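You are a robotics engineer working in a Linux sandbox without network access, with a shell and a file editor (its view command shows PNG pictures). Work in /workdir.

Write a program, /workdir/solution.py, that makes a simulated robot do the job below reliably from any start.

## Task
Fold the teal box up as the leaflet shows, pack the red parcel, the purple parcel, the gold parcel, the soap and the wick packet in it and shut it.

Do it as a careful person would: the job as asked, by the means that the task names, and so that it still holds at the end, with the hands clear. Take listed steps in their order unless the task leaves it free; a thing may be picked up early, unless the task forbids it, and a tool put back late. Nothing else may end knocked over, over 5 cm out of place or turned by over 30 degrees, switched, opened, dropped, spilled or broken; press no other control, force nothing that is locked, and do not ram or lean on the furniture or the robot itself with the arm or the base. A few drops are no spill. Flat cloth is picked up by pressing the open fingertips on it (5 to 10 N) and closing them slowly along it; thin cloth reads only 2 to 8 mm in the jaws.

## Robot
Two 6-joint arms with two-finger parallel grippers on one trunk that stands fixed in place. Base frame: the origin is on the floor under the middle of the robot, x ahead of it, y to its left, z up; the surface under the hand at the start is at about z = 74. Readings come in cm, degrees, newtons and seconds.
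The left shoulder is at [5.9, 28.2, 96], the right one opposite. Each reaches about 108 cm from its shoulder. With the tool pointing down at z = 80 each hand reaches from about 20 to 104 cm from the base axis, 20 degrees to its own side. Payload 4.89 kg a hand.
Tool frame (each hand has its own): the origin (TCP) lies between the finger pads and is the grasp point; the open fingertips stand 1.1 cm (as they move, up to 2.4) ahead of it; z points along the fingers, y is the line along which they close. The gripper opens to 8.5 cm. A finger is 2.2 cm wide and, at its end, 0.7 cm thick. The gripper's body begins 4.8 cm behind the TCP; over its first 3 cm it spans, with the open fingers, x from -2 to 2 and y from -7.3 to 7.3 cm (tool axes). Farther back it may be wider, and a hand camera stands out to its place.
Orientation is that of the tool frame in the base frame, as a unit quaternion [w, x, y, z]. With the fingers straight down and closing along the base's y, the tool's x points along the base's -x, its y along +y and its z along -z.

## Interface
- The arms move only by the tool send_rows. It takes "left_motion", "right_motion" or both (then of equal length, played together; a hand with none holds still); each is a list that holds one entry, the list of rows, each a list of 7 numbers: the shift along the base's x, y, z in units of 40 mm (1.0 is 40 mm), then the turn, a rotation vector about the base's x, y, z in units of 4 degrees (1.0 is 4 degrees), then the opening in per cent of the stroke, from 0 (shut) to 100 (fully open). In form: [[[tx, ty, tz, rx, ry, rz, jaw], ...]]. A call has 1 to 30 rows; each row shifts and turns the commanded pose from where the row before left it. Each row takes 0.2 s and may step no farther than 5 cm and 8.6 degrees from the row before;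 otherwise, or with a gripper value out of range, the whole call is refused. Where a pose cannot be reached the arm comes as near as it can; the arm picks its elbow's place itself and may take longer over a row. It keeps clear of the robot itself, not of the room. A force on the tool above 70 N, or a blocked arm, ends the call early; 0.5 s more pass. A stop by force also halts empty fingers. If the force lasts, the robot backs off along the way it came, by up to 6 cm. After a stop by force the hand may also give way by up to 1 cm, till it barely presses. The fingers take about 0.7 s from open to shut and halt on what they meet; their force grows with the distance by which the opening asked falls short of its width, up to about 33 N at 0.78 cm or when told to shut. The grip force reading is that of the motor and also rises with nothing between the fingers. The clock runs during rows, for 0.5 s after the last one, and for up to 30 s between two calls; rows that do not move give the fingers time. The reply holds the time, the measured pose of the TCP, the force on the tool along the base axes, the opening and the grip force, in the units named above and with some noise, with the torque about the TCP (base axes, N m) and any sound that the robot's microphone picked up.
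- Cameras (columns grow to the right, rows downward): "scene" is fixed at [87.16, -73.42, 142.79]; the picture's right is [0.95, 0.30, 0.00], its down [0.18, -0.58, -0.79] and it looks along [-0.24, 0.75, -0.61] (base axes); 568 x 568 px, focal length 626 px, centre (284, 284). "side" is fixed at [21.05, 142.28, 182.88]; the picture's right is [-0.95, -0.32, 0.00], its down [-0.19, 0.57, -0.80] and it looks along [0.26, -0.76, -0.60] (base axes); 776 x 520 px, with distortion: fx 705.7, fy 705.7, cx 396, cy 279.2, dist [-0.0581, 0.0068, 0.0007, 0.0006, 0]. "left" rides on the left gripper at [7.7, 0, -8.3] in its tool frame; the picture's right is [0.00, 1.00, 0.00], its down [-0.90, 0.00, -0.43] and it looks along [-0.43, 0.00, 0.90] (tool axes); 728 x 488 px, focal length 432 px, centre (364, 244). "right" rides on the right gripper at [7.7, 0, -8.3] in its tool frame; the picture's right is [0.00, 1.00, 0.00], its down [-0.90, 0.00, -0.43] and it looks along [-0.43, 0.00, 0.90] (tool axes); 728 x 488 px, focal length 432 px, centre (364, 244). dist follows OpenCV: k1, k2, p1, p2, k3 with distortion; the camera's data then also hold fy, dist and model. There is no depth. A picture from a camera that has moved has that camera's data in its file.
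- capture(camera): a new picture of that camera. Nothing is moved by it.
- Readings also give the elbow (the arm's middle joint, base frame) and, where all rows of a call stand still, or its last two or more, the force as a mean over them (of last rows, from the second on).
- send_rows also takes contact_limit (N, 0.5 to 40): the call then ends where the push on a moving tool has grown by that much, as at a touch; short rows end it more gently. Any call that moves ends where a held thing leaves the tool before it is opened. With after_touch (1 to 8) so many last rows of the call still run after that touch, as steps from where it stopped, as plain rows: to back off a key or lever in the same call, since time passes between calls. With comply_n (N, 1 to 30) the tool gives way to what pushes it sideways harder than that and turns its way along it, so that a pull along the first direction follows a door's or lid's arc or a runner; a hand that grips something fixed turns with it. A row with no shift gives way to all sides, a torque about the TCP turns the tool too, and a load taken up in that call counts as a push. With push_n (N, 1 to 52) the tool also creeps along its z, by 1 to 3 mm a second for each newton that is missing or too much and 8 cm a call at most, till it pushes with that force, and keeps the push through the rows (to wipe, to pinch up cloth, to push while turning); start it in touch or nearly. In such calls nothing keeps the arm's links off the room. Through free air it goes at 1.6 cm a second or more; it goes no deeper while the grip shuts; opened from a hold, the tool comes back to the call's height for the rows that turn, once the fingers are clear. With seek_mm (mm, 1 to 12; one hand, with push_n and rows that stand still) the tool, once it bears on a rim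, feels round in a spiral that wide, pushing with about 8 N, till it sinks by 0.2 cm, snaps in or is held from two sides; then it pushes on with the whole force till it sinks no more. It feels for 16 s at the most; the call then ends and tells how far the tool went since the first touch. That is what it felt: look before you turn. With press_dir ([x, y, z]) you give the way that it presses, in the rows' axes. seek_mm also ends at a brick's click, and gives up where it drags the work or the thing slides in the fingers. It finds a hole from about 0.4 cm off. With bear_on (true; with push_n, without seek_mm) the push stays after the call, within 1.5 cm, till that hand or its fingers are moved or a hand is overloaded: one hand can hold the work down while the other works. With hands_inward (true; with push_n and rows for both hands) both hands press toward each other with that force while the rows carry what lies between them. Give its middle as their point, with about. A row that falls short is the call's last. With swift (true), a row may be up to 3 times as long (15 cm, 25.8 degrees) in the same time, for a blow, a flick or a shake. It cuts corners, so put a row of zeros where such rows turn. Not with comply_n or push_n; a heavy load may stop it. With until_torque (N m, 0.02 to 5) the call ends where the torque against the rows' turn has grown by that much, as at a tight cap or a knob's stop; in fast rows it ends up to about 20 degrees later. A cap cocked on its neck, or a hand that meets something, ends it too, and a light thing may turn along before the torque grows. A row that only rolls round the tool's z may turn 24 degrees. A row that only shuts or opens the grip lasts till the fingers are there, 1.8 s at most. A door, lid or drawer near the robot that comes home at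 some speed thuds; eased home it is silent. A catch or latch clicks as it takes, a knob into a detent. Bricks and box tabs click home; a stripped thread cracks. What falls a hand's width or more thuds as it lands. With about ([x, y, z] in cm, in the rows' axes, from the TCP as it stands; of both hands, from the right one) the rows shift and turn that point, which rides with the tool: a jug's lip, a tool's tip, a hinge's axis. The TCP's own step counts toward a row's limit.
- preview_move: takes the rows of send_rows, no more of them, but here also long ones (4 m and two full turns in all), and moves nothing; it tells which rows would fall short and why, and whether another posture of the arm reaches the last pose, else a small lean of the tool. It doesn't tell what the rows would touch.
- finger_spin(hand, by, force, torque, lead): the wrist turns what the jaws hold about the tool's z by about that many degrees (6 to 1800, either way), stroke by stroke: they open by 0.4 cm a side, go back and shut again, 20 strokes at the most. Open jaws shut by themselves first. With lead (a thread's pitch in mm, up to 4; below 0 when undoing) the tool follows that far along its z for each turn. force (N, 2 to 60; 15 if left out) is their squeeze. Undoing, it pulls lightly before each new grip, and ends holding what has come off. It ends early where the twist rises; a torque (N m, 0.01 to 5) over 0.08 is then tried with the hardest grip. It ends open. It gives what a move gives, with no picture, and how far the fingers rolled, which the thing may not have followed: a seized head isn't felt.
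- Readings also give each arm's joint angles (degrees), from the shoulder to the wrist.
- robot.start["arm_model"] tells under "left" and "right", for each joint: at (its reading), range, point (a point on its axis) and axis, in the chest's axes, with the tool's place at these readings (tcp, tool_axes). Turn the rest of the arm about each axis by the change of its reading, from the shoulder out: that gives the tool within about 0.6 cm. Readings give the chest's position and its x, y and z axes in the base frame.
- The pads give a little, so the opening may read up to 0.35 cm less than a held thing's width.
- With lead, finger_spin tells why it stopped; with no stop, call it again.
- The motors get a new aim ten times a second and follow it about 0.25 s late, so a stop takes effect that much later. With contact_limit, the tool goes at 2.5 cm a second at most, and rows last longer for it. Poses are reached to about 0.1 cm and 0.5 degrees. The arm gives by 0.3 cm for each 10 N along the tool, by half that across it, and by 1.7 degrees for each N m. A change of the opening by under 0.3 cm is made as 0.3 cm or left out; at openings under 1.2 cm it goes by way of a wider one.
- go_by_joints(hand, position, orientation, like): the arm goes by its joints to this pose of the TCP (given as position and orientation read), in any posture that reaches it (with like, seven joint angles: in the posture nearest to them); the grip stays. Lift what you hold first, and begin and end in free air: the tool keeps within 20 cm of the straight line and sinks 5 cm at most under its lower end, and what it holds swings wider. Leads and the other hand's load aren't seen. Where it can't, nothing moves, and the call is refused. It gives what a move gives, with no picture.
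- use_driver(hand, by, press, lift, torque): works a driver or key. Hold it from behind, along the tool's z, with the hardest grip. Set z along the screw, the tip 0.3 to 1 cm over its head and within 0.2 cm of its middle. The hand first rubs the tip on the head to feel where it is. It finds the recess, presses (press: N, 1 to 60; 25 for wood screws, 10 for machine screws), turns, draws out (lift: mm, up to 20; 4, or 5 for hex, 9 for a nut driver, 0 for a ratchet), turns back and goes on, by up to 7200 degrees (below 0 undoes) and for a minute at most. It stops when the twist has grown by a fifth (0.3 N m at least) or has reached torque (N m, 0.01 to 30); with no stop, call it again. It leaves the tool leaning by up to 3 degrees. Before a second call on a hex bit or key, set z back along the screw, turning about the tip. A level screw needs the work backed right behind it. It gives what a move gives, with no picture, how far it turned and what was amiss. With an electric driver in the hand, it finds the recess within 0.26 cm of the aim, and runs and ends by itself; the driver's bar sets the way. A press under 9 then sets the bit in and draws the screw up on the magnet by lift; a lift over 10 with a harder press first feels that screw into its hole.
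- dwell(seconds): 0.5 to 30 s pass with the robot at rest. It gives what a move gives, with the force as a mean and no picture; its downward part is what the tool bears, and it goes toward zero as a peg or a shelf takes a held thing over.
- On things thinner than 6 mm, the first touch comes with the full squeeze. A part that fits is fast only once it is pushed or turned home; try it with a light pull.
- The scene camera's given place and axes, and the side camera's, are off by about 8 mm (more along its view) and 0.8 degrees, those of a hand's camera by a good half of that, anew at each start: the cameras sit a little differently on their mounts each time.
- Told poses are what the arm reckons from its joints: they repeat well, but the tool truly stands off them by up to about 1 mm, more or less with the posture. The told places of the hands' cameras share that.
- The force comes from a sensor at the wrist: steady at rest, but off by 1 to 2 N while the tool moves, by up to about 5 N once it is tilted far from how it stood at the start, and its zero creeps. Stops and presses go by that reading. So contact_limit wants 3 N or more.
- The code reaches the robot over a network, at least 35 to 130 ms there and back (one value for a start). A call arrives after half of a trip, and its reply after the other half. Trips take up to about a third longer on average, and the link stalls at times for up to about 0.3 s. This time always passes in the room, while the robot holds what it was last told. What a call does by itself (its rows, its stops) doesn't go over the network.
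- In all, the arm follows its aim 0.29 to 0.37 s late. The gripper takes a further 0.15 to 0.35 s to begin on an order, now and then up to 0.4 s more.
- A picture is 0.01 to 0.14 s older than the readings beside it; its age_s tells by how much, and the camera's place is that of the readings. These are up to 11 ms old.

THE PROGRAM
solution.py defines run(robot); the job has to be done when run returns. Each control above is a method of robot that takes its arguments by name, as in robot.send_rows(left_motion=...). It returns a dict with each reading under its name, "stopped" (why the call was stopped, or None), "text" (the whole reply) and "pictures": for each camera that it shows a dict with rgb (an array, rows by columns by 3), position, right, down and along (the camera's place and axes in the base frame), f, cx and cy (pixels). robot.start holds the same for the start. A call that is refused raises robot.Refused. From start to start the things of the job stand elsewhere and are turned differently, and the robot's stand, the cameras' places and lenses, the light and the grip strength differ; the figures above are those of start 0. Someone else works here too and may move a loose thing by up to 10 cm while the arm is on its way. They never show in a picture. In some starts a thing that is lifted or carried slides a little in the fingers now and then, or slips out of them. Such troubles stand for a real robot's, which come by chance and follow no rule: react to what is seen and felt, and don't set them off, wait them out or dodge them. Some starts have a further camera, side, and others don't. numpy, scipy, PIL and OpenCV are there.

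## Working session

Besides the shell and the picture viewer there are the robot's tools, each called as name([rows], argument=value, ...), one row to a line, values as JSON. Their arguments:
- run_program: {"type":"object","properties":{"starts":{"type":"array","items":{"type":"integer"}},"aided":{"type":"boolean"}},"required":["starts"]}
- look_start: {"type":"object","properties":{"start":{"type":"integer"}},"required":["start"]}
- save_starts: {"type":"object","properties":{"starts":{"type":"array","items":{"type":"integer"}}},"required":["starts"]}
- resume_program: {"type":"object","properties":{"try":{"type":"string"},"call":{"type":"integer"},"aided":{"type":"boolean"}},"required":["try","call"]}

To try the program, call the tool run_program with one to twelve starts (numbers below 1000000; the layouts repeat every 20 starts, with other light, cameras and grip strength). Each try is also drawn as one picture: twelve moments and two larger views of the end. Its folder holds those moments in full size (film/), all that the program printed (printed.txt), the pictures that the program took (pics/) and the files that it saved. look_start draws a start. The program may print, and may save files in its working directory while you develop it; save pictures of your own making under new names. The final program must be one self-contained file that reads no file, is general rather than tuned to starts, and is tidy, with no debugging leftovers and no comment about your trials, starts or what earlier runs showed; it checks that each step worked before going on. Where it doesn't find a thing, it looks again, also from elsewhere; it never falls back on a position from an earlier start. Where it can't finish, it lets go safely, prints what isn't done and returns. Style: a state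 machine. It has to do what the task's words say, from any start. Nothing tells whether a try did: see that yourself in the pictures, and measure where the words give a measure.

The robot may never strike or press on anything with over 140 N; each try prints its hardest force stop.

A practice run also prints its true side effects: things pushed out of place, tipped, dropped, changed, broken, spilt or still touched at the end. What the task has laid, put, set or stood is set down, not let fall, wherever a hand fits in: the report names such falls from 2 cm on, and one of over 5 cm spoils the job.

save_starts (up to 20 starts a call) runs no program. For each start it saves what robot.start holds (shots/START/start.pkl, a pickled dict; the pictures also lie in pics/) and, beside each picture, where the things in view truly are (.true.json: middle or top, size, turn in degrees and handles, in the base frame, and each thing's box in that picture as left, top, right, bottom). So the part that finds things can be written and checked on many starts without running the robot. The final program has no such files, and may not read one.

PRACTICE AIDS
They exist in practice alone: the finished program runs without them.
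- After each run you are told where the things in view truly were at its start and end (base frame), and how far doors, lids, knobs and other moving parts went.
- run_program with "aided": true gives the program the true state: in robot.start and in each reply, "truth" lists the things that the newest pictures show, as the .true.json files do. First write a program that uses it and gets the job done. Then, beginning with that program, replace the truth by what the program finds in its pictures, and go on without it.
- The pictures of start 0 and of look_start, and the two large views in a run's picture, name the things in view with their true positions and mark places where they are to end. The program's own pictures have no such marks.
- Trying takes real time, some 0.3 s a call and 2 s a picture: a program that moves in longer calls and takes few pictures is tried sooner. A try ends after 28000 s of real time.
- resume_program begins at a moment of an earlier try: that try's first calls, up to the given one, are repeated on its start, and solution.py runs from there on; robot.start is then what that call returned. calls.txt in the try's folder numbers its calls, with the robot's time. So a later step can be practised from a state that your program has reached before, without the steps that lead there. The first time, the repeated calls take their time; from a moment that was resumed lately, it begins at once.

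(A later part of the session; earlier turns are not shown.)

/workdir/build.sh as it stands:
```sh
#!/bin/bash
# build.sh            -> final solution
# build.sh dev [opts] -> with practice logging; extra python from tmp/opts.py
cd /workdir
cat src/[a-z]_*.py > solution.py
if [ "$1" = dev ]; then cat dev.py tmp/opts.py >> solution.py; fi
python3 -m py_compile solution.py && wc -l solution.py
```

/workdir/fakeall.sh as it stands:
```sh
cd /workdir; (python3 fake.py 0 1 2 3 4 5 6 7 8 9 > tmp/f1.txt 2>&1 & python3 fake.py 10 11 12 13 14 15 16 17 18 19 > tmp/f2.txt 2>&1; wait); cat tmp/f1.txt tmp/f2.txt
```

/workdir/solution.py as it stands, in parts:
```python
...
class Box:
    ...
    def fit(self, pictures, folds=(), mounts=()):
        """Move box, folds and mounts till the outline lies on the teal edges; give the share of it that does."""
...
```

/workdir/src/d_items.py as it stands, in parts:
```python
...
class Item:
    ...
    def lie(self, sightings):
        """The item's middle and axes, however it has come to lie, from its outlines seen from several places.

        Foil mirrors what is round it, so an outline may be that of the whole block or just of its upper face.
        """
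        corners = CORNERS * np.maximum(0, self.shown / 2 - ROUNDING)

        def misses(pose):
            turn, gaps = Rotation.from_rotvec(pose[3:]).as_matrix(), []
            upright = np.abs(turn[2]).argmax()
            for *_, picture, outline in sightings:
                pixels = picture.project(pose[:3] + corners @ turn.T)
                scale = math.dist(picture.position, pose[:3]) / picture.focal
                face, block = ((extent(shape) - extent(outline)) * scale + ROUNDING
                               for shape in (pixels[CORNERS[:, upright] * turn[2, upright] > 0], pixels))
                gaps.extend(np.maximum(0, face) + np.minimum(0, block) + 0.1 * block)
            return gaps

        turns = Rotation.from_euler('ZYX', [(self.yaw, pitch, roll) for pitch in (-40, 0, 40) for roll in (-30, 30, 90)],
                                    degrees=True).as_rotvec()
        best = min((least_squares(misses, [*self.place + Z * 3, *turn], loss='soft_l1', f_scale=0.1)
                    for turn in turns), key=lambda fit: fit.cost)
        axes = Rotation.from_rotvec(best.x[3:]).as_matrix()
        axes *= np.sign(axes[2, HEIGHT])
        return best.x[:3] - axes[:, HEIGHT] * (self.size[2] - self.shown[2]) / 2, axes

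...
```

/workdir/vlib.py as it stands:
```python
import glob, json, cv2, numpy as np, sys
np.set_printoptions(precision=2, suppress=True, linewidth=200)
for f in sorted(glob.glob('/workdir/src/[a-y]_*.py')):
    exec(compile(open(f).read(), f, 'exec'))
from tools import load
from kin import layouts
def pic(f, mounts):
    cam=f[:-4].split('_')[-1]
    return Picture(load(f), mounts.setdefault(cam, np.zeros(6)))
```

```bash
cd /workdir && cat src/h_job.py src/z_run.py
```

```text
# ---------------------------------------------------------------------- the job

LEFT_PRESS, RIGHT_PRESS, LID_PRESS = down(0, 35, -90), down(90, 15, 90), down(0, 35, 90)
SEATING, TUCKING = down(0, 20, -90), down(0, 35, 0)

# Where a hand's camera looks from: a first place and turn, and a second in case that fails.
FRONT_VIEW = RIGHT, [(0, -19, 28, down(90)), (-6, -24, 44, down(70))]
SIDE_VIEW = RIGHT, [(-29, -8, 28, TUCKING), (-26, -22, 34, down(35, 30, 35))]
BACK_VIEW = LEFT, [(0, 23, 28, down(-90)), (-6, 30, 44, down(-70))]
LID_VIEW = LEFT, [(0, 42, 30, down(-90)), (-6, 46, 46, down(-70))]
WALL_TOP = vec(0, -9.9, 5.3)
WALLS = 'far side', 'near side', 'front', 'back'


def mirrored(*lines):
    return [((sign * u0, v0), (sign * u1, v1)) for (u0, v0), (u1, v1) in lines for sign in (1, -1)]


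# What each half of the job needs: poses within reach, lines free for the fingers (some only
# once the items are packed), and spots over the table.
FRONT_STAGE = {
    'reach': [(RIGHT, (19, -3.5, 4), down()), (RIGHT, (17.5, -13, 4), down()),
              (LEFT, (0, 1, 0), LEFT_PRESS), (LEFT, (-3.5, -9, 6), SEATING)],
    'room': [*mirrored(((18.8, -6), (18.8, -1)), ((17, -12), (17, -14))), ((0, -22.2), (5, -22.2))],
    'late room': [],
    'support': [(0, 1), (-3.5, -10)]}
BACK_STAGE = {
    'reach': [(LEFT, (17.5, 13, 4), down()), (LEFT, (17.7, 26, 4), down()), (LEFT, (0, 40, 4), down(-90)),
              (LEFT, (-7, -2, 6), down()), (LEFT, (10.5, -1, 14), STRADDLING),
              (RIGHT, (0, 24, 0), LID_PRESS), (RIGHT, (7, -2, 6), down()), (RIGHT, (4.5, 6, 6), down()),
              (RIGHT, (-17, -3, 14), TUCKING)],
    'room': [*mirrored(((17, 12), (17, 14)), ((13.5, -10), (13.5, 10)), ((0, -12.5), (12, -12.5))),
             ((-2.5, 40.2), (2.5, 40.2))],
    'late room': mirrored(((18.2, 22), (18.2, 28))),
    'support': [(0, 24), (-7, -4), (-7, 6)]}


class Job(Hands):
    """The states of the job: each does one step, checks it, and names the next."""

    def __init__(self, robot):
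        super().__init__(robot)
        self.waiting, self.room, self.seen, self.shaken = list(self.items), None, None, False

    # Looking

    def look(self, view, *folds, earlier=()):
        """Find the box anew and measure those folds."""
        hand, cameras = view
        known, pictures = dict(self.box.values), list(earlier)
        for *camera, turn in cameras:
            with contextlib.suppress(OutOfReach):
                self.fly({hand: raised(self.view(hand, vec(*camera), turn), self.box.surface())})
            self.seen = self.picture(hand)
            pictures.append(self.seen)
            for moved, doubted in ((False, folds), (True, folds), (False, WALLS + folds)):
                self.box.values = dict(known)
                if moved:
                    self.box.search(pictures, 14, 36)
                for name in doubted:
                    self.box.scan(pictures, name)
                if self.box.fit(pictures, folds) > 0.6:
                    self.arms.frame = self.box.frame()
                    self.check_holds()
                    return [self.box.values[name] for name in folds]
        self.box.values = known
        raise Trouble('the box does not look as it should')

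    def spot_item(self, item, pictures, misfit, level=0, within=math.inf):
        """Take the item's place from its best sighting and give that, if it is good enough."""
        twins = [other.place for other in self.items
                 if other is not item and other.colour is item.colour and other.place is not None]
        sightings = [sighting for picture in pictures for sighting in item.sightings(picture, level)
                     if sighting.misfit < misfit and all(math.dist(sighting.place, twin) > 3.5 for twin in twins)
                     and (item.place is None or math.dist(sighting.place, item.place) < within)]
        best = min(sightings, key=lambda sighting: sighting.misfit, default=None)
        if best:
            item.place, item.yaw = best.place, best.yaw
        return best

    def look_round(self, items, pictures):
        """Look over the table, from one place after another, till all these items are found."""
        missing = [item for item in items if not self.spot_item(item, pictures, 0.2)]
        for u, v, yaw in ((6, 24, 0), (-18, 40, 0), (6, 46, 20), (-18, 14, -20)):
            if missing:
                self.fly({LEFT: self.view(LEFT, vec(u, v + 14, 42), down(-yaw)),
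                          RIGHT: self.view(RIGHT, vec(u, -v + 4, 42), down(yaw))})
                pictures += [self.picture(hand) for hand in HANDS]
                missing = [item for item in missing if not self.spot_item(item, pictures[-2:], 0.2)]
        for item in missing:
            if not self.spot_item(item, pictures, 0.45):
                raise Trouble('the %s is not to be seen' % item.name)

    def take_hold(self, hand, spot, turn, stages):
        """Hold the box down at that spot, after sliding it to where the coming stages have reach and room."""
        if self.holds(hand, spot):
            return
        if self.shaken:
            self.look_round(self.waiting, [])
            self.shaken = False
        looking = {LEFT: FRONT_VIEW, RIGHT: BACK_VIEW}[hand]
        self.park(hand)
        self.look(looking)
        for least_gain in (0.3, 1.0, 1.0):
            shift = self.room.best_shift(self.box, self.waiting, stages, least_gain)
            if np.linalg.norm(shift) < 1.2:
                break
            self.drag(hand, vec(0, 5, CARD), {LEFT: LEFT_PRESS, RIGHT: RIGHT_PRESS}[hand],
                      self.arms.frame.axes.T @ shift, 10)
            self.box.values.update(x=self.box.values['x'] + shift[0], y=self.box.values['y'] + shift[1])
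            self.arms.frame = self.box.frame()
            self.look(looking)
        self.hold(hand, spot, turn)

    def fold_ears(self, view, end, top, least):
        """Turn in both ears of one end, till they are seen to rest at the least angle."""
        for attempt in range(4):
            self.look(view)
            ears = {side: '%s %s ear' % (side, end) for side in SIDES}
            angles = {side: self.box.ear_angle(self.seen, ear) for side, ear in ears.items()}
            if min(angles.values()) >= least:
                return
            for side, ear in ears.items():
                if angles[side] < least:
                    self.fold_ear(view[0], SIDES[side], {'front': -1, 'back': 1}[end], top + 3 * attempt)
                    self.box.values[ear] = 90
        raise Trouble('a %s ear does not stay in' % end)

    # States

    def survey(self):
        """Find the blank, the items and the free table, and learn from the blank how the cameras sit."""
        def pictures_from(left, right):
            self.fly({LEFT: self.view(LEFT, *left), RIGHT: self.view(RIGHT, *right)})
            return [self.picture(hand) for hand in HANDS]

        mounts = list(self.mounts.values())
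        self.arms.frame = Frame((0, 0, TABLE), 0)
        pictures = pictures_from(*((vec(55, y, 50), down(0, 15, 180)) for y in (22, -22)))
        self.box = Box(68, 0)
        self.box.search(pictures, 36, 60)
        self.box.fit(pictures, (), mounts)
        self.arms.frame = self.box.frame()
        pictures += pictures_from((vec(-2, 48, 45), down(-90, 15, 90)), (vec(-2, -36, 45), down(90, 15, -90)))
        pictures += pictures_from((vec(-16, 30, 30), down()), (vec(-16, -12, 30), down()))
        if self.box.fit(pictures, (), mounts) < 0.8:
            raise Trouble('the flat box is not to be seen')
        self.arms.frame = self.box.frame()
        self.look_round(self.items, pictures)
        self.room = Room(pictures, self.box, self.items)
        return self.fold_sides

    def hold_front_stage(self):
        self.take_hold(LEFT, vec(0, 1, CARD), LEFT_PRESS, (FRONT_STAGE, BACK_STAGE))

    def fold_sides(self):
        """Both sides must stand by themselves, or the front wall would miss their ears."""
        self.hold_front_stage()
        for _ in range(4):
            angles = dict(zip(SIDES, self.look(FRONT_VIEW, 'far side', 'near side')))
            low = [side for side in SIDES if angles[side] < 79]
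            if not low:
                return self.fold_front_ears
            for side in low:
                top = 162 if angles[side] > 60 else 157
                self.fold_short(RIGHT, side + ' side', -3.5, down(), Y, top, 11, 2.95, 0.9)
                self.box.values.update({side + ' side': 87, side + ' front ear': -17, side + ' back ear': -17})
        raise Trouble('a side does not stay up')

    def fold_front_ears(self):
        self.hold_front_stage()
        self.fold_ears(FRONT_VIEW, 'front', 155, 77)
        return self.raise_front_wall

    def raise_front_wall(self):
        """Stand the front wall up against the ears, and bend the inner wall in over them."""
        arms = self.arms
        self.hold_front_stage()
        now, = self.look(FRONT_VIEW, 'front')
        if now > 70:
            return self.seat_front_wall
        self.raise_long(RIGHT, vec(2.5, FRONT_HINGE, 0), -Y, FRONT_LENGTH, now, down(90), 1.0)
        turn = down(90, 5, 90)
        upright = [at(vec(3, FRONT_HINGE - 10.2 * c - 1.2, 10.2 * s - 1), turn)
                   for c, s in map(cos_sin, (60, 70, 80, 90, 95))]
        arms.move(RIGHT, *upright, step=0.8, wait=0.4)
        arms.move(RIGHT, *(on_inner_wall(3, slope, np.interp(slope, [-10, 65], [3.1, 4.0]), turn)
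                           for slope in (70, 60, 45, 30, 15, 0, -10)), step=0.5, wait=0.4)
        if arms.force(RIGHT)[2] < 5:
            raise Trouble('the front wall has not come up')
        return self.roll_inner_wall

    def roll_inner_wall(self):
        """The left hand takes the inner wall over and pushes it home, while the right one backs the front wall."""
        arms = self.arms
        self.holding[LEFT] = None
        arms.travel({LEFT: [arms.aim(LEFT, vec(0, 1, 5)), at((-3.5, -1, 10), LEFT_PRESS),
                            on_inner_wall(-3.5, 0, 3.0, LEFT_PRESS, 2)]}, step=2)
        arms.move(LEFT, on_inner_wall(-3.5, -18, 3.0, LEFT_PRESS), step=0.5, wait=0.4)

        def backing(u, radius, gap):
            return on_panel('front', u, radius, {'front': 90}, down(90, 10, 90), gap)

        arms.travel({RIGHT: [arms.aim(RIGHT, vec(0, -0.5, 2.5)), backing(3, 8, 2), backing(-3.5, 3.3, 2)]}, step=1.5)
        arms.move(RIGHT, backing(-3.5, 3.3, 0), step=0.5, wait=0.4)
        arms.move(LEFT, *(on_inner_wall(-3.5, slope, radius, LEFT_PRESS) for slope, radius in
                          ((-30, 3.5), (-45, 3.9), (-55, 4.2), (-65, 4.3))), step=0.4, wait=0.4)
        arms.clicks = 0
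        for v, z, give in ((3.0, 0.85, 0), (2.0, 1.15, 0.6), (1.0, 1.45, 1.0), (0.35, 1.45, 1.3)):
            arms.go({LEFT: [at((-3.5, FRONT_HINGE + v, z), LEFT_PRESS)], RIGHT: [backing(-3.5, 3.3, -give)]},
                    step=0.2, wait=0.4)
        arms.travel({LEFT: [on_inner_wall(-3.5, -90, 3.0, LEFT_PRESS, 3)], RIGHT: [backing(-3.5, 3.3, 3)]}, step=0.4)
        return self.seat_front_wall

    def seat_front_wall(self):
        """If the wall stands by itself, press on its top till both tabs have clicked into the floor."""
        self.box.values.update(front=90, top=90, inner=90)
        if self.look(FRONT_VIEW, 'front')[0] < 70:
            raise Trouble('the front wall does not stand')
        self.fly({LEFT: at((-3.5, FRONT_HINGE + 1, 7), SEATING), RIGHT: at((-4, -26, 18), down(90))})
        self.arms.move(LEFT, at((-3.5, FRONT_HINGE + 1, 4.1), SEATING), step=0.3, wait=2)
        self.arms.travel({LEFT: [at((-3.5, FRONT_HINGE + 1, 8), SEATING)]}, step=2)
        if self.arms.clicks < 2:
            raise Trouble('the tabs have not clicked home')
        self.box.values['front'] = 90
        return self.fold_back_ears

    def hold_back_stage(self):
        self.take_hold(RIGHT, vec(0, -3, CARD), RIGHT_PRESS, (BACK_STAGE,))

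    def fold_back_ears(self):
        self.hold_back_stage()
        self.fold_ears(BACK_VIEW, 'back', 165, 90)
        return self.raise_back_wall

    def swing_back_wall(self, wait):
        """Stand the back wall up by the lid, and ease it back to where it stays by itself."""
        self.box.values['lid'] = 0
        now, = self.look(LID_VIEW, 'back')
        length = LID_LENGTH + PANELS['flap'].length * (self.box.values['flap'] < 45)
        self.raise_long(LEFT, PANELS['back'].point(0, 0), Y, length, now, down(-90), 1.5)
        path = [on_panel('lid', 0, length - inset, lid_folds(back, 12), down(-90, lean, -90))
                for back, inset, lean in ((50, 6.8, 25), (70, 8, 15), (85, 9, 10), (90, 9, 10))]
        self.arms.move(LEFT, *path, step=1.2, wait=wait)
        low = on_panel('lid', 0, length - 5.5, lid_folds(28, 5), down(-90, 25, -90), 1)
        self.arms.travel({LEFT: [*path[::-1], low, shifted(low, vec(0, 5, 4))]}, step=1.5)
        self.box.values['back'] = 36
        if self.look(LID_VIEW, 'back')[0] < 22:
            raise Trouble('the back wall has not come up')

    def raise_back_wall(self):
        self.hold_back_stage()
        self.swing_back_wall(1)
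        return self.lay_lid_open

    def lay_lid_open(self):
        """The back wall sags till the lid is shut; laid flat, the lid is out of the way of the packing."""
        self.hold_back_stage()
        self.press(LEFT, vec(0, 25, CARD), down(0, 10, 90), 8, guard=12)
        self.arms.move(LEFT, self.arms.aim(LEFT), wait=5)
        self.box.values['back'] = 0
        self.arms.travel({LEFT: [self.arms.aim(LEFT, Z * 12)]}, step=2)
        if self.look(LID_VIEW, 'back')[0] > 15:
            raise Trouble('the lid does not stay open')
        return self.pack

    def pack(self):
        """Put the next item in its slot.  After a mishap, the ones packed before it are looked at again."""
        item = self.waiting[0]
        hand = self.close_in(item)
        if not self.in_slot(item):
            rest, self.waiting = self.waiting, [item, *(other for other in self.items if other is not item)]
            self.carry(hand, item)
            self.waiting = rest
        self.waiting.pop(0)
        return self.check_packing

    def check_packing(self):
        """See that the box still stands round what has been packed."""
        self.park(LEFT)
        self.look(FRONT_VIEW)
        astray = [item for item in self.items if item not in self.waiting and not self.in_slot(item)]
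        if astray:
            self.waiting += astray
            raise Trouble('the box has moved during the packing')
        if not self.waiting:
            return self.fold_lid_edges
        return self.set_right if self.shaken else self.pack

    def set_right(self):
        """After a mishap, see from all sides whether the item leans on something or lies on its side."""
        item, sightings, frame = self.waiting[0], [], self.arms.frame
        hand = self.hand_for(item)
        for shift in ((-7, 0, 8), (0, 8, 0), (0, -8, 0), (-7, 0, 0)):
            self.fly({hand: self.hover(hand, self.item_top(item) + shift, down(), 24, STROKE)})
            sightings += filter(None, [self.spot_item(item, [self.picture(hand)], 0.8, within=14)])
        if len(sightings) > 1:
            middle, axes = item.lie(sightings)
            if axes[2, HEIGHT] < 0.97 or middle[2] > TABLE + item.size[2] / 2 + 2:
                self.lay_flat(hand, item, frame.from_base(middle), frame.axes.T @ axes, vec(0, 23, CARD))
        self.shaken = False
        return self.pack

    def hand_for(self, item):
        """The hand on the item's side; the other one makes way."""
        hand = LEFT if self.item_top(item)[1] > 12 else RIGHT
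        self.park(OTHER[hand])
        return hand

    def grip_turn(self, item):
        return down(wrap(item.yaw - self.arms.frame.yaw + 90 * (item.across == LENGTH), 180))

    def item_top(self, item):
        return self.arms.frame.from_base(item.place) + Z * item.size[2]

    def in_slot(self, item):
        off = np.linalg.norm((self.item_top(item) - item.slot)[:2])
        return item.laid and off < 0.8 and abs(self.grip_turn(item)[0, 0]) < 0.15

    def close_in(self, item):
        """Bring a hand over the item and name it.  It looks at each stage, since the item may have been moved."""
        hand, distance = self.hand_for(item), 16
        for _ in range(10):
            top, turn = self.item_top(item), self.grip_turn(item)
            self.fly({hand: self.hover(hand, top + 7 * turn[:, 0] * (distance > 16), turn, distance, item.grip + 2)})
            if not self.spot_item(item, [self.picture(hand)], 0.3, within=14):
                if distance > 16:
                    self.look_round([item], [])
                    hand = self.hand_for(item)
                distance = 16 if distance != 16 else 30
            elif self.in_slot(item) or distance == 4 and np.linalg.norm(self.item_top(item) - top) < 1.0:
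                return hand
            else:
                distance = 4 if distance <= 16 else 16
        raise Trouble('the %s is not found at rest' % item.name)

    def carry(self, hand, item):
        """Take the item, set it down in its slot and see that it lies there."""
        arms, turn, origin = self.arms, self.grip_turn(item), self.arms.frame.from_base(item.place)
        self.take(hand, item, self.item_top(item) - Z * GRIP_DEPTH, turn, item.grip, guard=2.6)
        placing = down(-90 if turn[1, 0] > 0 else 90)
        if not self.set_down(hand, item, item.slot, placing):
            self.set_down(hand, item, origin, turn)
            raise Trouble('something lies in the slot of the %s' % item.name)
        item.laid = True
        self.open_fingers(hand)
        self.fly({hand: self.hover(hand, item.slot, placing, 20, arms.openings[hand])})
        if not (self.spot_item(item, [self.picture(hand)], 0.3, CARD, within=5) and self.in_slot(item)):
            raise Trouble('the %s does not lie in its slot' % item.name)

    def fold_lid_edges(self):
        """Fold wings and flap.  The near wing is left springy: its rub on the side wall keeps the lid shut."""
        self.park(LEFT)
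        self.look(FRONT_VIEW)
        self.hold(RIGHT, vec(0, 24, CARD), LID_PRESS, guard=7)
        self.box.values.update(back=0, lid=0)
        creases = {'far wing': (26, down(), -Y, 172, 6, 101, 90), 'near wing': (26, down(), -Y, 90, 0.4, 41, 28),
                   'flap': (0, down(-90), X, 175, 8, 103, 96)}
        for _ in range(4):
            angles = dict(zip(creases, self.look(LID_VIEW, *creases)))
            low = [name for name in creases if angles[name] < creases[name][-1]]
            if not low:
                return self.bring_lid_up
            for name in low:
                spot, turn, along, top, wait, rest, _ = creases[name]
                self.fold_short(LEFT, name, spot, turn, along, top, wait, 2.6, 0.8)
                self.box.values[name] = rest
        raise Trouble('the flap or a wing does not keep its crease')

    def hold_front_wall(self):
        if not self.holds(RIGHT, WALL_TOP):
            self.look(FRONT_VIEW)
            self.hold(RIGHT, WALL_TOP, down(90, 8, 90), 12)

    def bring_lid_up(self):
        self.park(LEFT)
        self.hold_front_wall()
        self.swing_back_wall(3)
        return self.swing_lid

    def swing_lid(self):
        """The left hand takes the lid by its far edge, past the upright."""
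        self.hold_front_wall()
        turn = straddle_turn(28)
        behind = straddling(25, 0, 18, 13.2, turn, 1.5)
        self.fly({LEFT: shifted(behind, vec(0, 4, 4))})
        self.arms.move(LEFT, behind, *(straddling(back, lid, radius, 13.2, turn) for back, lid, radius in (
            (35, 0, 17), (50, 8, 16.5), (70, 12, 16), (85, 15, 14.5), (90, 20, 14), (90, 28, 14))), step=1.2)
        self.arms.move(LEFT, straddling(90, 28, 14, 11.98, turn), step=0.5, wait=5)
        self.box.values.update(back=90, lid=28)
        self.look(FRONT_VIEW)
        if abs(sum(self.look(SIDE_VIEW, 'back', 'lid', earlier=[self.seen])) - 118) > 10:
            raise Trouble('the lid has not come along')
        return self.tuck_wing

    def tuck_wing(self):
        """The right hand bends the springy wing in while the left one lowers the lid till the wing is inside."""
        arms = self.arms
        clear_of_left_elbow = down(0, 35, np.clip(arms.frame.origin[1] - 2 * arms.frame.yaw - 4, 0, 35))

        def on_wing(lid, wing, push=0):
            return on_panel('near wing', 29.5, 3.0, lid_folds(90, lid, wing), clear_of_left_elbow, -push)

        def goes_freely(lid, push):
            arms.go({LEFT: [straddling(90, lid, 13.5, 11.98, straddle_turn(lid))], RIGHT: [on_wing(lid, 108, push)]},
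                    step=0.5, wait=0.4)
            return arms.force(LEFT)[2] < 10

        arms.move(LEFT, straddling(90, 28, 14, 11.98, straddle_turn(28)), step=0.5)
        arms.travel({RIGHT: [shifted(on_wing(28, 10), vec(-3.5, 0, 1)), on_wing(28, 10)]}, step=3)
        free = arms.force(RIGHT)
        arms.move(RIGHT, *(on_wing(28, wing) for wing in (25, 40, 55, 70, 85, 95, 108)), step=0.5, wait=0.4)
        if (free - arms.force(RIGHT))[0] < 1.5:
            raise Trouble('the fingers missed the wing')
        if not any(all(goes_freely(lid, push) for lid in (36, 44, 51, 57)) for push in (0.4, 0.8, 1.1)):
            raise Trouble('the wing does not go in')
        arms.travel({RIGHT: [arms.aim(RIGHT, vec(-3, 0, 0)), at((-18, -20, 20), down())]}, step=2)
        arms.move(LEFT, straddling(90, 58, 13.5, 13, straddle_turn(57)), straddling(90, 60, 14, 12.5, SHUTTING),
                  on_lid(5, 63), on_lid(0, 65), step=0.7)
        return self.press_lid

    def press_lid(self):
        if self.arms.move(LEFT, *(on_lid(0, lid) for lid in (70, 80, 85, 92)), step=0.5, wait=5, contact_limit=40):
            raise Trouble('something is in the way of the lid')
        self.arms.travel({LEFT: [on_lid(0, 90, 3)]}, step=0.5)
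        return self.check_lid

    def check_lid(self):
        """The left hand rises high before it leaves, in case the lid comes up after it."""
        self.arms.travel({LEFT: [self.arms.aim(LEFT, Z * (31 - self.arms.position(LEFT)[2]))]}, step=2)
        self.box.values.update({'back': 90, 'lid': 90, 'near wing': 90})
        self.park(LEFT)
        self.look(FRONT_VIEW, 'lid', 'near wing')
        lid, wing = self.look(SIDE_VIEW, 'lid', 'near wing', earlier=[self.seen])
        if self.box.values['back'] + lid < 177 or wing < 80:
            raise Trouble('the lid does not stay shut')
        self.park(RIGHT)
        return None

    def return_to_lid(self):
        """A lid that is still low has its wing inside, and can be pressed again."""
        if self.box.values['lid'] < 50:
            raise Trouble('the lid has sprung open')
        self.park(RIGHT)
        self.fly({LEFT: on_lid(0, 50)})
        return self.press_lid

    # After a trouble

    def let_go(self):
        """Set down whatever is held and draw both hands back; one that holds the box down goes last."""
        arms, self.shaken = self.arms, True
        for hand in sorted(HANDS, key=lambda hand: self.holding[hand] is not None):
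            self.holding[hand] = None
            arms.settle(hand)
            with contextlib.suppress(Trouble, self.robot.Refused):
                if arms.grips(hand):
                    arms.move(hand, arms.aim(hand, -Z * arms.position(hand)[2]), contact_limit=4)
                    self.open_fingers(hand)
                back = arms.aim(hand, -3 * arms.aim(hand)[1][:, 2])
                arms.travel({hand: [back, shifted(back, Z * 6)]}, step=1.5)
            arms.settle(hand)

    def way_back_in(self, state):
        """The state that takes stock after a trouble in the given one."""
        groups = {self.raise_front_wall: (self.roll_inner_wall, self.seat_front_wall),
                  self.check_packing: (self.pack, self.set_right),
                  self.bring_lid_up: (self.swing_lid, self.tuck_wing),
                  self.check_lid: (self.press_lid,),
                  self.return_to_lid: (self.check_lid,)}
        return next((entry for entry, group in groups.items() if state in group), state)


def run(robot):
    job = Job(robot)
    state, failures = job.survey, collections.Counter()
    while state:
        try:
            state = state()
        except (Trouble, robot.Refused) as trouble:
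            job.let_go()
            step = state, *job.waiting[:1]
            failures[step] += 1
            if failures[step] == TRIES:
                print('Not done: the steps from "%s" on, since %s.' % (state.__name__.replace('_', ' '), trouble))
                return
            state = job.way_back_in(state)
```

```bash
cd /workdir && cat dev.py; cat fake.py; cat snap.sh
```

```text
# ===== practice only
import pickle, base64, zlib, traceback
np.set_printoptions(precision=2, suppress=True, linewidth=200)
STOP_AT, SNAP, VERBOSE, TRACE, FIRST = None, None, False, (), None
TRUE_NAME = {'far side': 'right side', 'near side': 'left side', 'far wing': 'right lid wing', 'near wing': 'left lid wing',
             'flap': 'lid flap', 'lid': 'lid', 'back': 'back wall', 'front': 'front wall', 'top': 'wall top', 'inner': 'inner wall',
             'far front ear': 'right front ear', 'near front ear': 'left front ear', 'far back ear': 'right back ear', 'near back ear': 'left back ear'}
class Proxy:
    def __init__(s, r):
        s.r, s.start, s.Refused, s.n, s.truth, s.t = r, r.start, r.Refused, 0, {}, 0
    def __getattr__(s, name):
        def call(**kw):
            s.n += 1
            out = getattr(s.r, name)(**kw)
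            s.t = out.get('time_s', s.t)
            if 'truth' in out and name == 'capture': s.truth = {t['name']: t for t in out['truth']}
            if name != 'capture':
                extra = [l for l in out['text'].split('\n') if not l.startswith(('left_', 'right_', 'chest', 'time_s', 'stops so far', 'left joints', 'right joints'))]
                if out['stopped'] and 'held thing' not in out['stopped'] and 'as was asked' not in out['stopped'] or extra and not out['stopped']:
                    print(f'    #{s.n}', str(out['stopped'] or extra)[:170])
                if VERBOSE is True or VERBOSE and JOB.now in VERBOSE: print(f'      #{s.n}', *[f"{h[0]} {JOB.arms.frame.from_base(out[h+'_position'])} F{JOB.arms.frame.axes.T@np.array(out.get(h+'_mean force') or out[h+'_force'])} w{out[h+'_grip_width']}" for h in HANDS if h+'_motion' in kw])
                if JOB.now == 'tuck_wing' and 'left_motion' in kw and 'right_motion' in kw: print(f"z{JOB.arms.force(LEFT)[2] * 0 + (JOB.arms.frame.axes.T@np.array(out.get('left_mean force') or out['left_force']))[2]:.0f}", end='')
                if JOB.now in TRACE:
                    s.n += 1; s.truth = {t['name']: t for t in s.r.capture(camera='scene')['truth']}; b = s.truth.get('teal box')
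                    print(f'  #{s.n}', *[f"{h[0]}{np.round(JOB.arms.frame.from_base(out[h+'_position']),1)}F{np.round(JOB.arms.frame.axes.T@np.array(out.get(h+'_mean force') or out[h+'_force']),1)}" for h in HANDS if h+'_motion' in kw],
                          b and f"box{JOB.arms.frame.from_base(b['centre'])[:2].round(1)} {wrap(b['yaw']-JOB.arms.frame.yaw):.0f} t{b['tilt']}", true_folds(JOB, ('back', 'lid', 'near wing', 'far wing', 'flap')))
            return out
        return call
def true_folds(job, only=None):
    T = job.robot.truth
    sh = lambda n: ''.join(w[0] for w in n.split()[:-1]) + n.split()[-1]
    return ' '.join(f"{sh(n)}={T['teal box '+m]['now']:.0f}" for n, m in TRUE_NAME.items() if (n in only if only else abs(T.get('teal box '+m, {'now': 0})['now'] - 89.5) > 1.2) and 'teal box '+m in T and abs(T['teal box '+m]['now']) > 0.7)
def logged(cls, name, show):
    plain = getattr(cls, name)
    def wrapper(self, *a, **k):
        out = plain(self, *a, **k)
        show(self, out, *a, **k)
        return out
    wrapper.__name__ = name
    setattr(cls, name, wrapper)
def show_look(job, out, hand, *folds, **k):
    b = job.robot.truth.get('teal box'); v = job.box.values
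    if QUIET and b and Box.last > 0.72 and np.linalg.norm(job.arms.frame.from_base(b['centre'])[:2]) < 0.45: return folds and print(np.round(out).astype(int), end='')
    if not folds and Box.last > 0.85 and (not b or np.linalg.norm(job.arms.frame.from_base(b['centre'])[:2]) < 0.25): return
    err = f"err{job.arms.frame.from_base(b['centre'])[:2]} {wrap(b['yaw']-v['yaw']):.1f} t{b['tilt']}" if b else ''
    print(f"  look#{job.robot.n} {hand[0][0]} {v['x']:.1f} {v['y']:.1f} {v['yaw']:.1f} q{Box.last:.2f}", np.round(out) if folds else '', err, true_folds(job, folds))
def show_spot(job, out, item, pictures, misfit, level=0, **k):
    t = job.robot.truth.get(item.name)
    if out and not job.robot.truth: return
    if len(pictures) == 1 and job.now != 'set_right' and (not out or not t or np.linalg.norm((t['centre']-item.place)[:2]) > 0.5): print(f"  spot#{job.robot.n} {item.name[:4]} {bool(out)}", job.arms.frame.from_base(item.place)[:2], round(wrap(item.yaw-job.arms.frame.yaw,180)), f"err{(t['centre']-item.place)[:2]} {wrap(t['yaw']-item.yaw,180):.0f} z{t['centre'][2]}" if t else '')
logged(Job, 'look', show_look)
logged(Job, 'spot_item', show_spot)
logged(Box, 'fit', lambda s, out, *a, **k: setattr(Box, 'last', out) or (out > 0.6 or print(f'    fit {out:.2f}')))
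logged(Job, 'drag', lambda s, out, hand, spot, turn, shift, f: print('  drag', hand, shift))
logged(Box, 'ear_angle', lambda s, out, *a: out and print(f'  ear {out:.0f}', end=''))
logged(Job, 'pick_up_edge', lambda s, out, hand, hinge, o, length, *a: abs(out[2]-length+0.08) > 0.2 and print(f'  edge {out[2]-length:.2f}'))
logged(Job, 'set_down', lambda s, out, hand, *a: print('g' if out else 'BLOCKED', s.arms.reading[hand+'_grip_force'], end=''))
logged(Job, 'raise_front_wall', lambda s, out: print('F', s.arms.force(RIGHT)[2].round(1), end=' '))
def show_lie(item, out, sightings):
    t = JOB.robot.truth.get(item.name)
    print(f'  lie n{len(sightings)}', JOB.arms.frame.from_base(out[0]).round(1), f'tilt {math.degrees(math.acos(out[1][2, 2])):.0f}', out[1][2], t and f"err{t['centre'] - out[0]} t{t.get('tilt')}")
logged(Item, 'lie', show_lie)
QUIET = True
KEEP = ('mounts', 'box', 'holding', 'items', 'waiting', 'room')
def run(robot):
    global JOB
    robot = Proxy(robot)
    job = JOB = Job(robot)
    state, failures = job.survey, collections.Counter()
    if SNAP:
        d = pickle.loads(zlib.decompress(base64.b64decode(SNAP)))
        job.box.values, job.mounts, job.holding, robot.n = d['box'], d['mounts'], d['holding'], d['n']
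        for item, (place, yaw) in zip(job.items, d['items']): item.place, item.yaw = place, yaw
        job.waiting = [i for i in job.items if i.name in d['waiting']]
        job.room = Room.__new__(Room); job.room.__dict__.update(d['room'])
        job.arms.frame = job.box.frame(); job.arms.aims, job.arms.openings, job.arms.clicks = d['aims'], d['openings'], d['clicks']
        state = getattr(job, d['state'])
        for h in HANDS:
            if job.holding[h] is None: job.arms.settle(h)
        if FIRST: state = FIRST(job)
    while state and state.__name__ != STOP_AT:
        job.now = state.__name__
        if state.__name__ != 'check_packing': print(f"<{''.join(w[:2] for w in state.__name__.split('_'))}{robot.n}>", end='')
        if job.room:
            d = dict(box=job.box.values, mounts=job.mounts, holding=job.holding, n=robot.n, items=[(i.place, i.yaw) for i in job.items], waiting=[i.name for i in job.waiting],
                     room=job.room.__dict__, aims=job.arms.aims, openings=job.arms.openings, clicks=job.arms.clicks, state=state.__name__)
            open(f'snap_{robot.n}.txt', 'w').write(base64.b64encode(zlib.compress(pickle.dumps(d))).decode())
        try:
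            state = state()
        except (Trouble, robot.Refused) as trouble:
            print(f'!! #{robot.n}', trouble)
            step = state, *job.waiting[:1]; failures[step] += 1
            robot.capture(camera='scene'); print('   ', true_folds(job))
            if failures[step] >= MAX_FAIL:
                print('Not done, from "%s" on: %s' % (state.__name__, trouble))
                break
            job.let_go(); state = job.way_back_in(state)
    robot.dwell(seconds=DWELL); robot.capture(camera='scene'); print(f'END t{robot.t:.0f}', true_folds(job))
MAX_FAIL, DWELL = 3, 30
"""offline: perfect perception, IK along all rows"""
import sys,pickle; sys.path.insert(0,'/workdir')
from vlib import *
from kin import ARM,clearance
import os,traceback
LIM=float(os.environ.get('LIM',4))
L=layouts()
class Fake:
    class Refused(Exception): pass
    def __init__(s,n):
        s.start=pickle.load(open(f'/workdir/shots/{n}/start.pkl','rb')); s.t=0; s.tag=''; s.bad={}; s.near={}; s.calls=0
        s.p={};s.R={};s.q={}
        for h in HANDS:
            s.p[h]=np.array(s.start[h+'_position']); w,x,y,z=s.start[h+'_orientation']; s.R[h]=Rotation.from_quat([x,y,z,w]).as_matrix(); s.q[h]=ARM[h].ik(s.p[h],s.R[h])[0]
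    def send_rows(s,**k):
        s.calls+=1; s.tuck=getattr(s,'tuck',0)+(s.tag=='tuck_wing'); out={'stopped':None,'text':'heard: click, click'}
        n=max(len(k[h+'_motion'][0]) for h in HANDS if h+'_motion' in k); s.t+=0.2*n+0.6
        for i in range(n):
            for h in HANDS:
                if h+'_motion' not in k: continue
                r=np.array(k[h+'_motion'][0][i]); assert np.linalg.norm(r[:3])<=1.25 and np.linalg.norm(r[3:6])<=2.15
                s.p[h]=s.p[h]+4*r[:3]; s.R[h]=Rotation.from_rotvec(4*r[3:6],degrees=True).as_matrix()@s.R[h]
                if np.abs(r[:6]).max()>1e-6:
                    s.q[h],e=ARM[h].ik(s.p[h],s.R[h],s.q[h],it=25)
                    s.elbow=max(getattr(s,'elbow',0),np.degrees(s.q[h][2]))
                    if np.degrees(s.q[h][2])>float(os.environ.get('EL',151)):
                        key=[f.lineno for f in traceback.extract_stack() if f.filename.endswith('h_job.py')][0]
                        s.near[s.tag,key,h]=(max(s.near.get((s.tag,key,h),(0,))[0],round(np.degrees(s.q[h][2]))),h[0])
                    if e>0.1: s.bad[s.tag,h]=max(s.bad.get((s.tag,h),(0,))[0],round(float(e),1)),s.calls
            c,pair=clearance(s.q['left'],s.q['right'])
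            if c<LIM and not any(k in pair for k in ('jaw/','/jaw','cam')):
                key=[f.lineno for f in traceback.extract_stack() if f.filename.endswith('h_job.py')][0]
                if c<s.near.get((s.tag,key),(99,))[0]: s.near[s.tag,key]=(round(float(c),1),pair)
        for h in HANDS:
            x,y,z,w=Rotation.from_matrix(s.R[h]).as_quat()
            out.update({h+'_position':list(s.p[h]),h+'_orientation':[w,x,y,z],h+'_force':[-5*(s.tag=='tuck_wing' and s.tuck>2),0,k.get('push_n',10*(s.tag=='raise_front_wall'))],h+'_grip_force':5*(k[h+'_motion'][0][-1][6]>50 if h+'_motion' in k else 0),h+'_grip_width':0})
        return out
def go(n):
    T=L[n]; b=T['teal box']; r=Fake(n); job=Job(r); log=[]
    job.picture=lambda h:None
    def search(self,p,span,sw): self.values.update(x=b['centre'][0],y=b['centre'][1],yaw=b['yaw'])
    Box.search=search; Box.fit=lambda *a:1; Box.scan=lambda *a:None
    def spot(item,*a,**k):
        if item.place is None: item.place=vec(*T[item.name]['centre'][:2],74); item.yaw=T[item.name]['yaw']
        return True
    job.spot_item=spot
    def init(self,p,box,items):
        rows,cols=np.indices(self.SHAPE); x=10+cols*.5; y=-110+rows*.5
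        self.inland=np.maximum(0,x-(b['centre'][0]-22))
        self.fixtures=(x>max(c[:,0].max() for c in box.corners())+(2 if n in (2,5,11,12,15) else 4))&(abs(y-b['centre'][1]-12)<24)
    Room.__init__=init
    Box.ear_angle=lambda s,p,n:s.values[n]*1.1
    sd=job.set_down; job.set_down=lambda h,i,p,t:(sd(h,i,p,t),setattr(i,'yaw',job.arms.frame.yaw+90*(i.across==1)))[0]
    dr=job.drag; job.drag=lambda *a:(log.append(f"{r.tag}:{(job.arms.frame.axes@a[3])[:2].round(0)}"),dr(*a))
    state=job.survey; ts=[]
    hd=job.hold
    def hold(hand,spot,*a,**k):
        st={1:FRONT_STAGE,-3:BACK_STAGE}.get(spot[1])
        if st:
            cl=job.room.distances(job.room.fixtures|job.room.drawn([i.footprint() for i in job.waiting])); f=job.box.frame()
            d=[float(sample(cl,job.room.cells(f.to_base(np.linspace((*a0,0),(*a1,0),12)))[None]).min()) for a0,a1 in st['room']]
            ov=max(float(overreach(h,f.to_base(p),f.axes@t)) for h,p,t in st['reach'])
            log.append(f'room{np.argmin(d)}={min(d):.1f} ov{ov:.1f}')
        hd(hand,spot,*a,**k)
    job.hold=hold
    while state: r.tag=state.__name__; state=state(); ts.append(round(r.t))
    print(n,round(r.t),r.calls,round(r.elbow),*log,'BAD' if r.bad else '',r.bad or '',*(f'{k[0][:9]}:{k[1]} {v[0]} {v[1]};' for k,v in r.near.items()))
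    return ts
if __name__=='__main__':
    for n in map(int,sys.argv[1:]) if sys.argv[1:] else range(20): ts=go(n)
    print(ts)
#!/bin/bash
# snap.sh RUN CALL [python opts...]
f=runs/$1/snap_$2.txt; shift; shift
echo "SNAP='$(cat $f)'" > tmp/opts.py
for o in "$@"; do echo "$o" >> tmp/opts.py; done
./build.sh dev
```

```bash
cd /workdir && python3 - <<'E'
p='src/d_items.py'
s=open(p).read()
old="""        turns = Rotation.from_euler('ZYX', [(self.yaw, pitch, roll) for pitch in (-40, 0, 40) for roll in (-30, 30, 90)],
                                    degrees=True).as_rotvec()
        best = min((least_squares(misses, [*self.place + Z * 3, *turn], loss='soft_l1', f_scale=0.1)
                    for turn in turns), key=lambda fit: fit.cost)
"""
new="""        guesses = [(self.yaw, pitch, roll) for pitch in (-40, 0, 40) for roll in (-30, 30, 90)]
        best = min((least_squares(misses, [*self.place + Z * 3, *turn], loss='soft_l1', f_scale=0.1)
                    for turn in Rotation.from_euler('ZYX', guesses, degrees=True).as_rotvec()),
                   key=lambda fit: fit.cost)
"""
assert old in s
open(p,'w').write(s.replace(old,new))
E
awk 'length>120 {print FILENAME": "FNR}' src/*.py; ./build.sh; python3 -m pyflakes solution.py 2>&1 | head; python3 - <<'E'
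import re,ast
s=open('/workdir/solution.py').read()
t=ast.parse(s)
names=set()
for n in ast.walk(t):
    if isinstance(n,(ast.FunctionDef,ast.ClassDef)): names.add(n.name)
for n in t.body:
    if isinstance(n,ast.Assign):
        for x in ast.walk(n):
            if isinstance(x,ast.Name) and isinstance(x.ctx,ast.Store): names.add(x.id)
print([n for n in names if len(re.findall(r'\b'+n+r'\b',s))<2])
E
time bash fakeall.sh
```

```text
1520 solution.py
python3.13: No module named pyflakes
[]
0 696 247 152 fold_sides:[-4. -1.] room4=3.2 ov-1.1 room5=8.5 ov-12.7   raise_bac:255 152 l; bring_lid:380 152 l;
1 693 241 133 room0=2.5 ov-3.8 room0=4.6 ov-6.8  
2 718 253 152 fold_sides:[-12.  -2.] fold_sides:[-2. -0.] room4=2.3 ov-1.9 room6=2.8 ov0.1   tuck_wing:419 152 r;
3 694 247 146 fold_sides:[-2.  1.] room4=4.5 ov-9.2 room6=3.5 ov-0.4  
4 697 247 142 fold_sides:[-3.  2.] room4=4.1 ov-4.8 room6=4.6 ov-0.2  
5 707 247 139 fold_sides:[-10.   4.] room4=6.6 ov-13.6 room6=8.9 ov-0.2  
6 702 247 147 fold_sides:[-1.  2.] room4=3.5 ov-12.0 room0=7.2 ov-11.1  
7 702 247 152 fold_sides:[-0.  2.] room4=2.9 ov-11.0 room6=3.5 ov-14.2   tuck_wing:419 152 r;
8 682 241 133 room0=3.4 ov-1.1 room6=2.4 ov-5.4  
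9 695 241 144 room0=3.2 ov-4.5 room0=6.8 ov-12.4  
[10, 93, 140, 163, 188, 198, 263, 298, 319, 344, 347, 371, 379, 401, 409, 433, 441, 465, 473, 563, 615, 641, 665, 677, 695]
10 691 247 135 fold_sides:[-6. -3.] room4=5.4 ov-0.3 room6=10.2 ov-8.6  
11 708 247 121 fold_sides:[-4. -1.] room4=2.8 ov0.0 room6=6.2 ov-0.8  
12 690 247 134 fold_sides:[-2. -1.] room0=3.2 ov0.0 room0=6.5 ov-7.4  
13 684 241 133 room4=2.1 ov-2.2 room0=6.4 ov-3.3  
14 686 241 144 room0=3.4 ov-6.6 room0=8.0 ov-6.0  
15 702 247 142 room4=3.7 ov-8.7 fold_back_ears:[-3. -4.] room5=7.4 ov1.3  
16 703 247 149 fold_sides:[-1.  2.] room4=4.0 ov-10.8 room0=6.9 ov-0.6  
17 696 241 142 room4=2.6 ov-4.4 room0=7.1 ov-12.5  
18 688 241 152 room2=4.3 ov-6.7 room2=9.2 ov-18.1   bring_lid:380 152 l;
19 694 247 146 room2=4.4 ov-7.1 fold_back_ears:[ 2. -0.] room2=7.1 ov-5.1   fold_back:235 3.7 w2/w2;
[11, 94, 141, 164, 189, 200, 274, 309, 330, 354, 357, 376, 380, 403, 411, 433, 441, 463, 471, 562, 614, 640, 664, 676, 694]
real	0m41.675s
user	1m20.495s
sys	0m0.287s
```

```bash
cd /workdir && echo "MAX_FAIL=4" > tmp/opts.py; ./build.sh dev; cp -r src tmp/src_v5
```

```text
1622 solution.py
```

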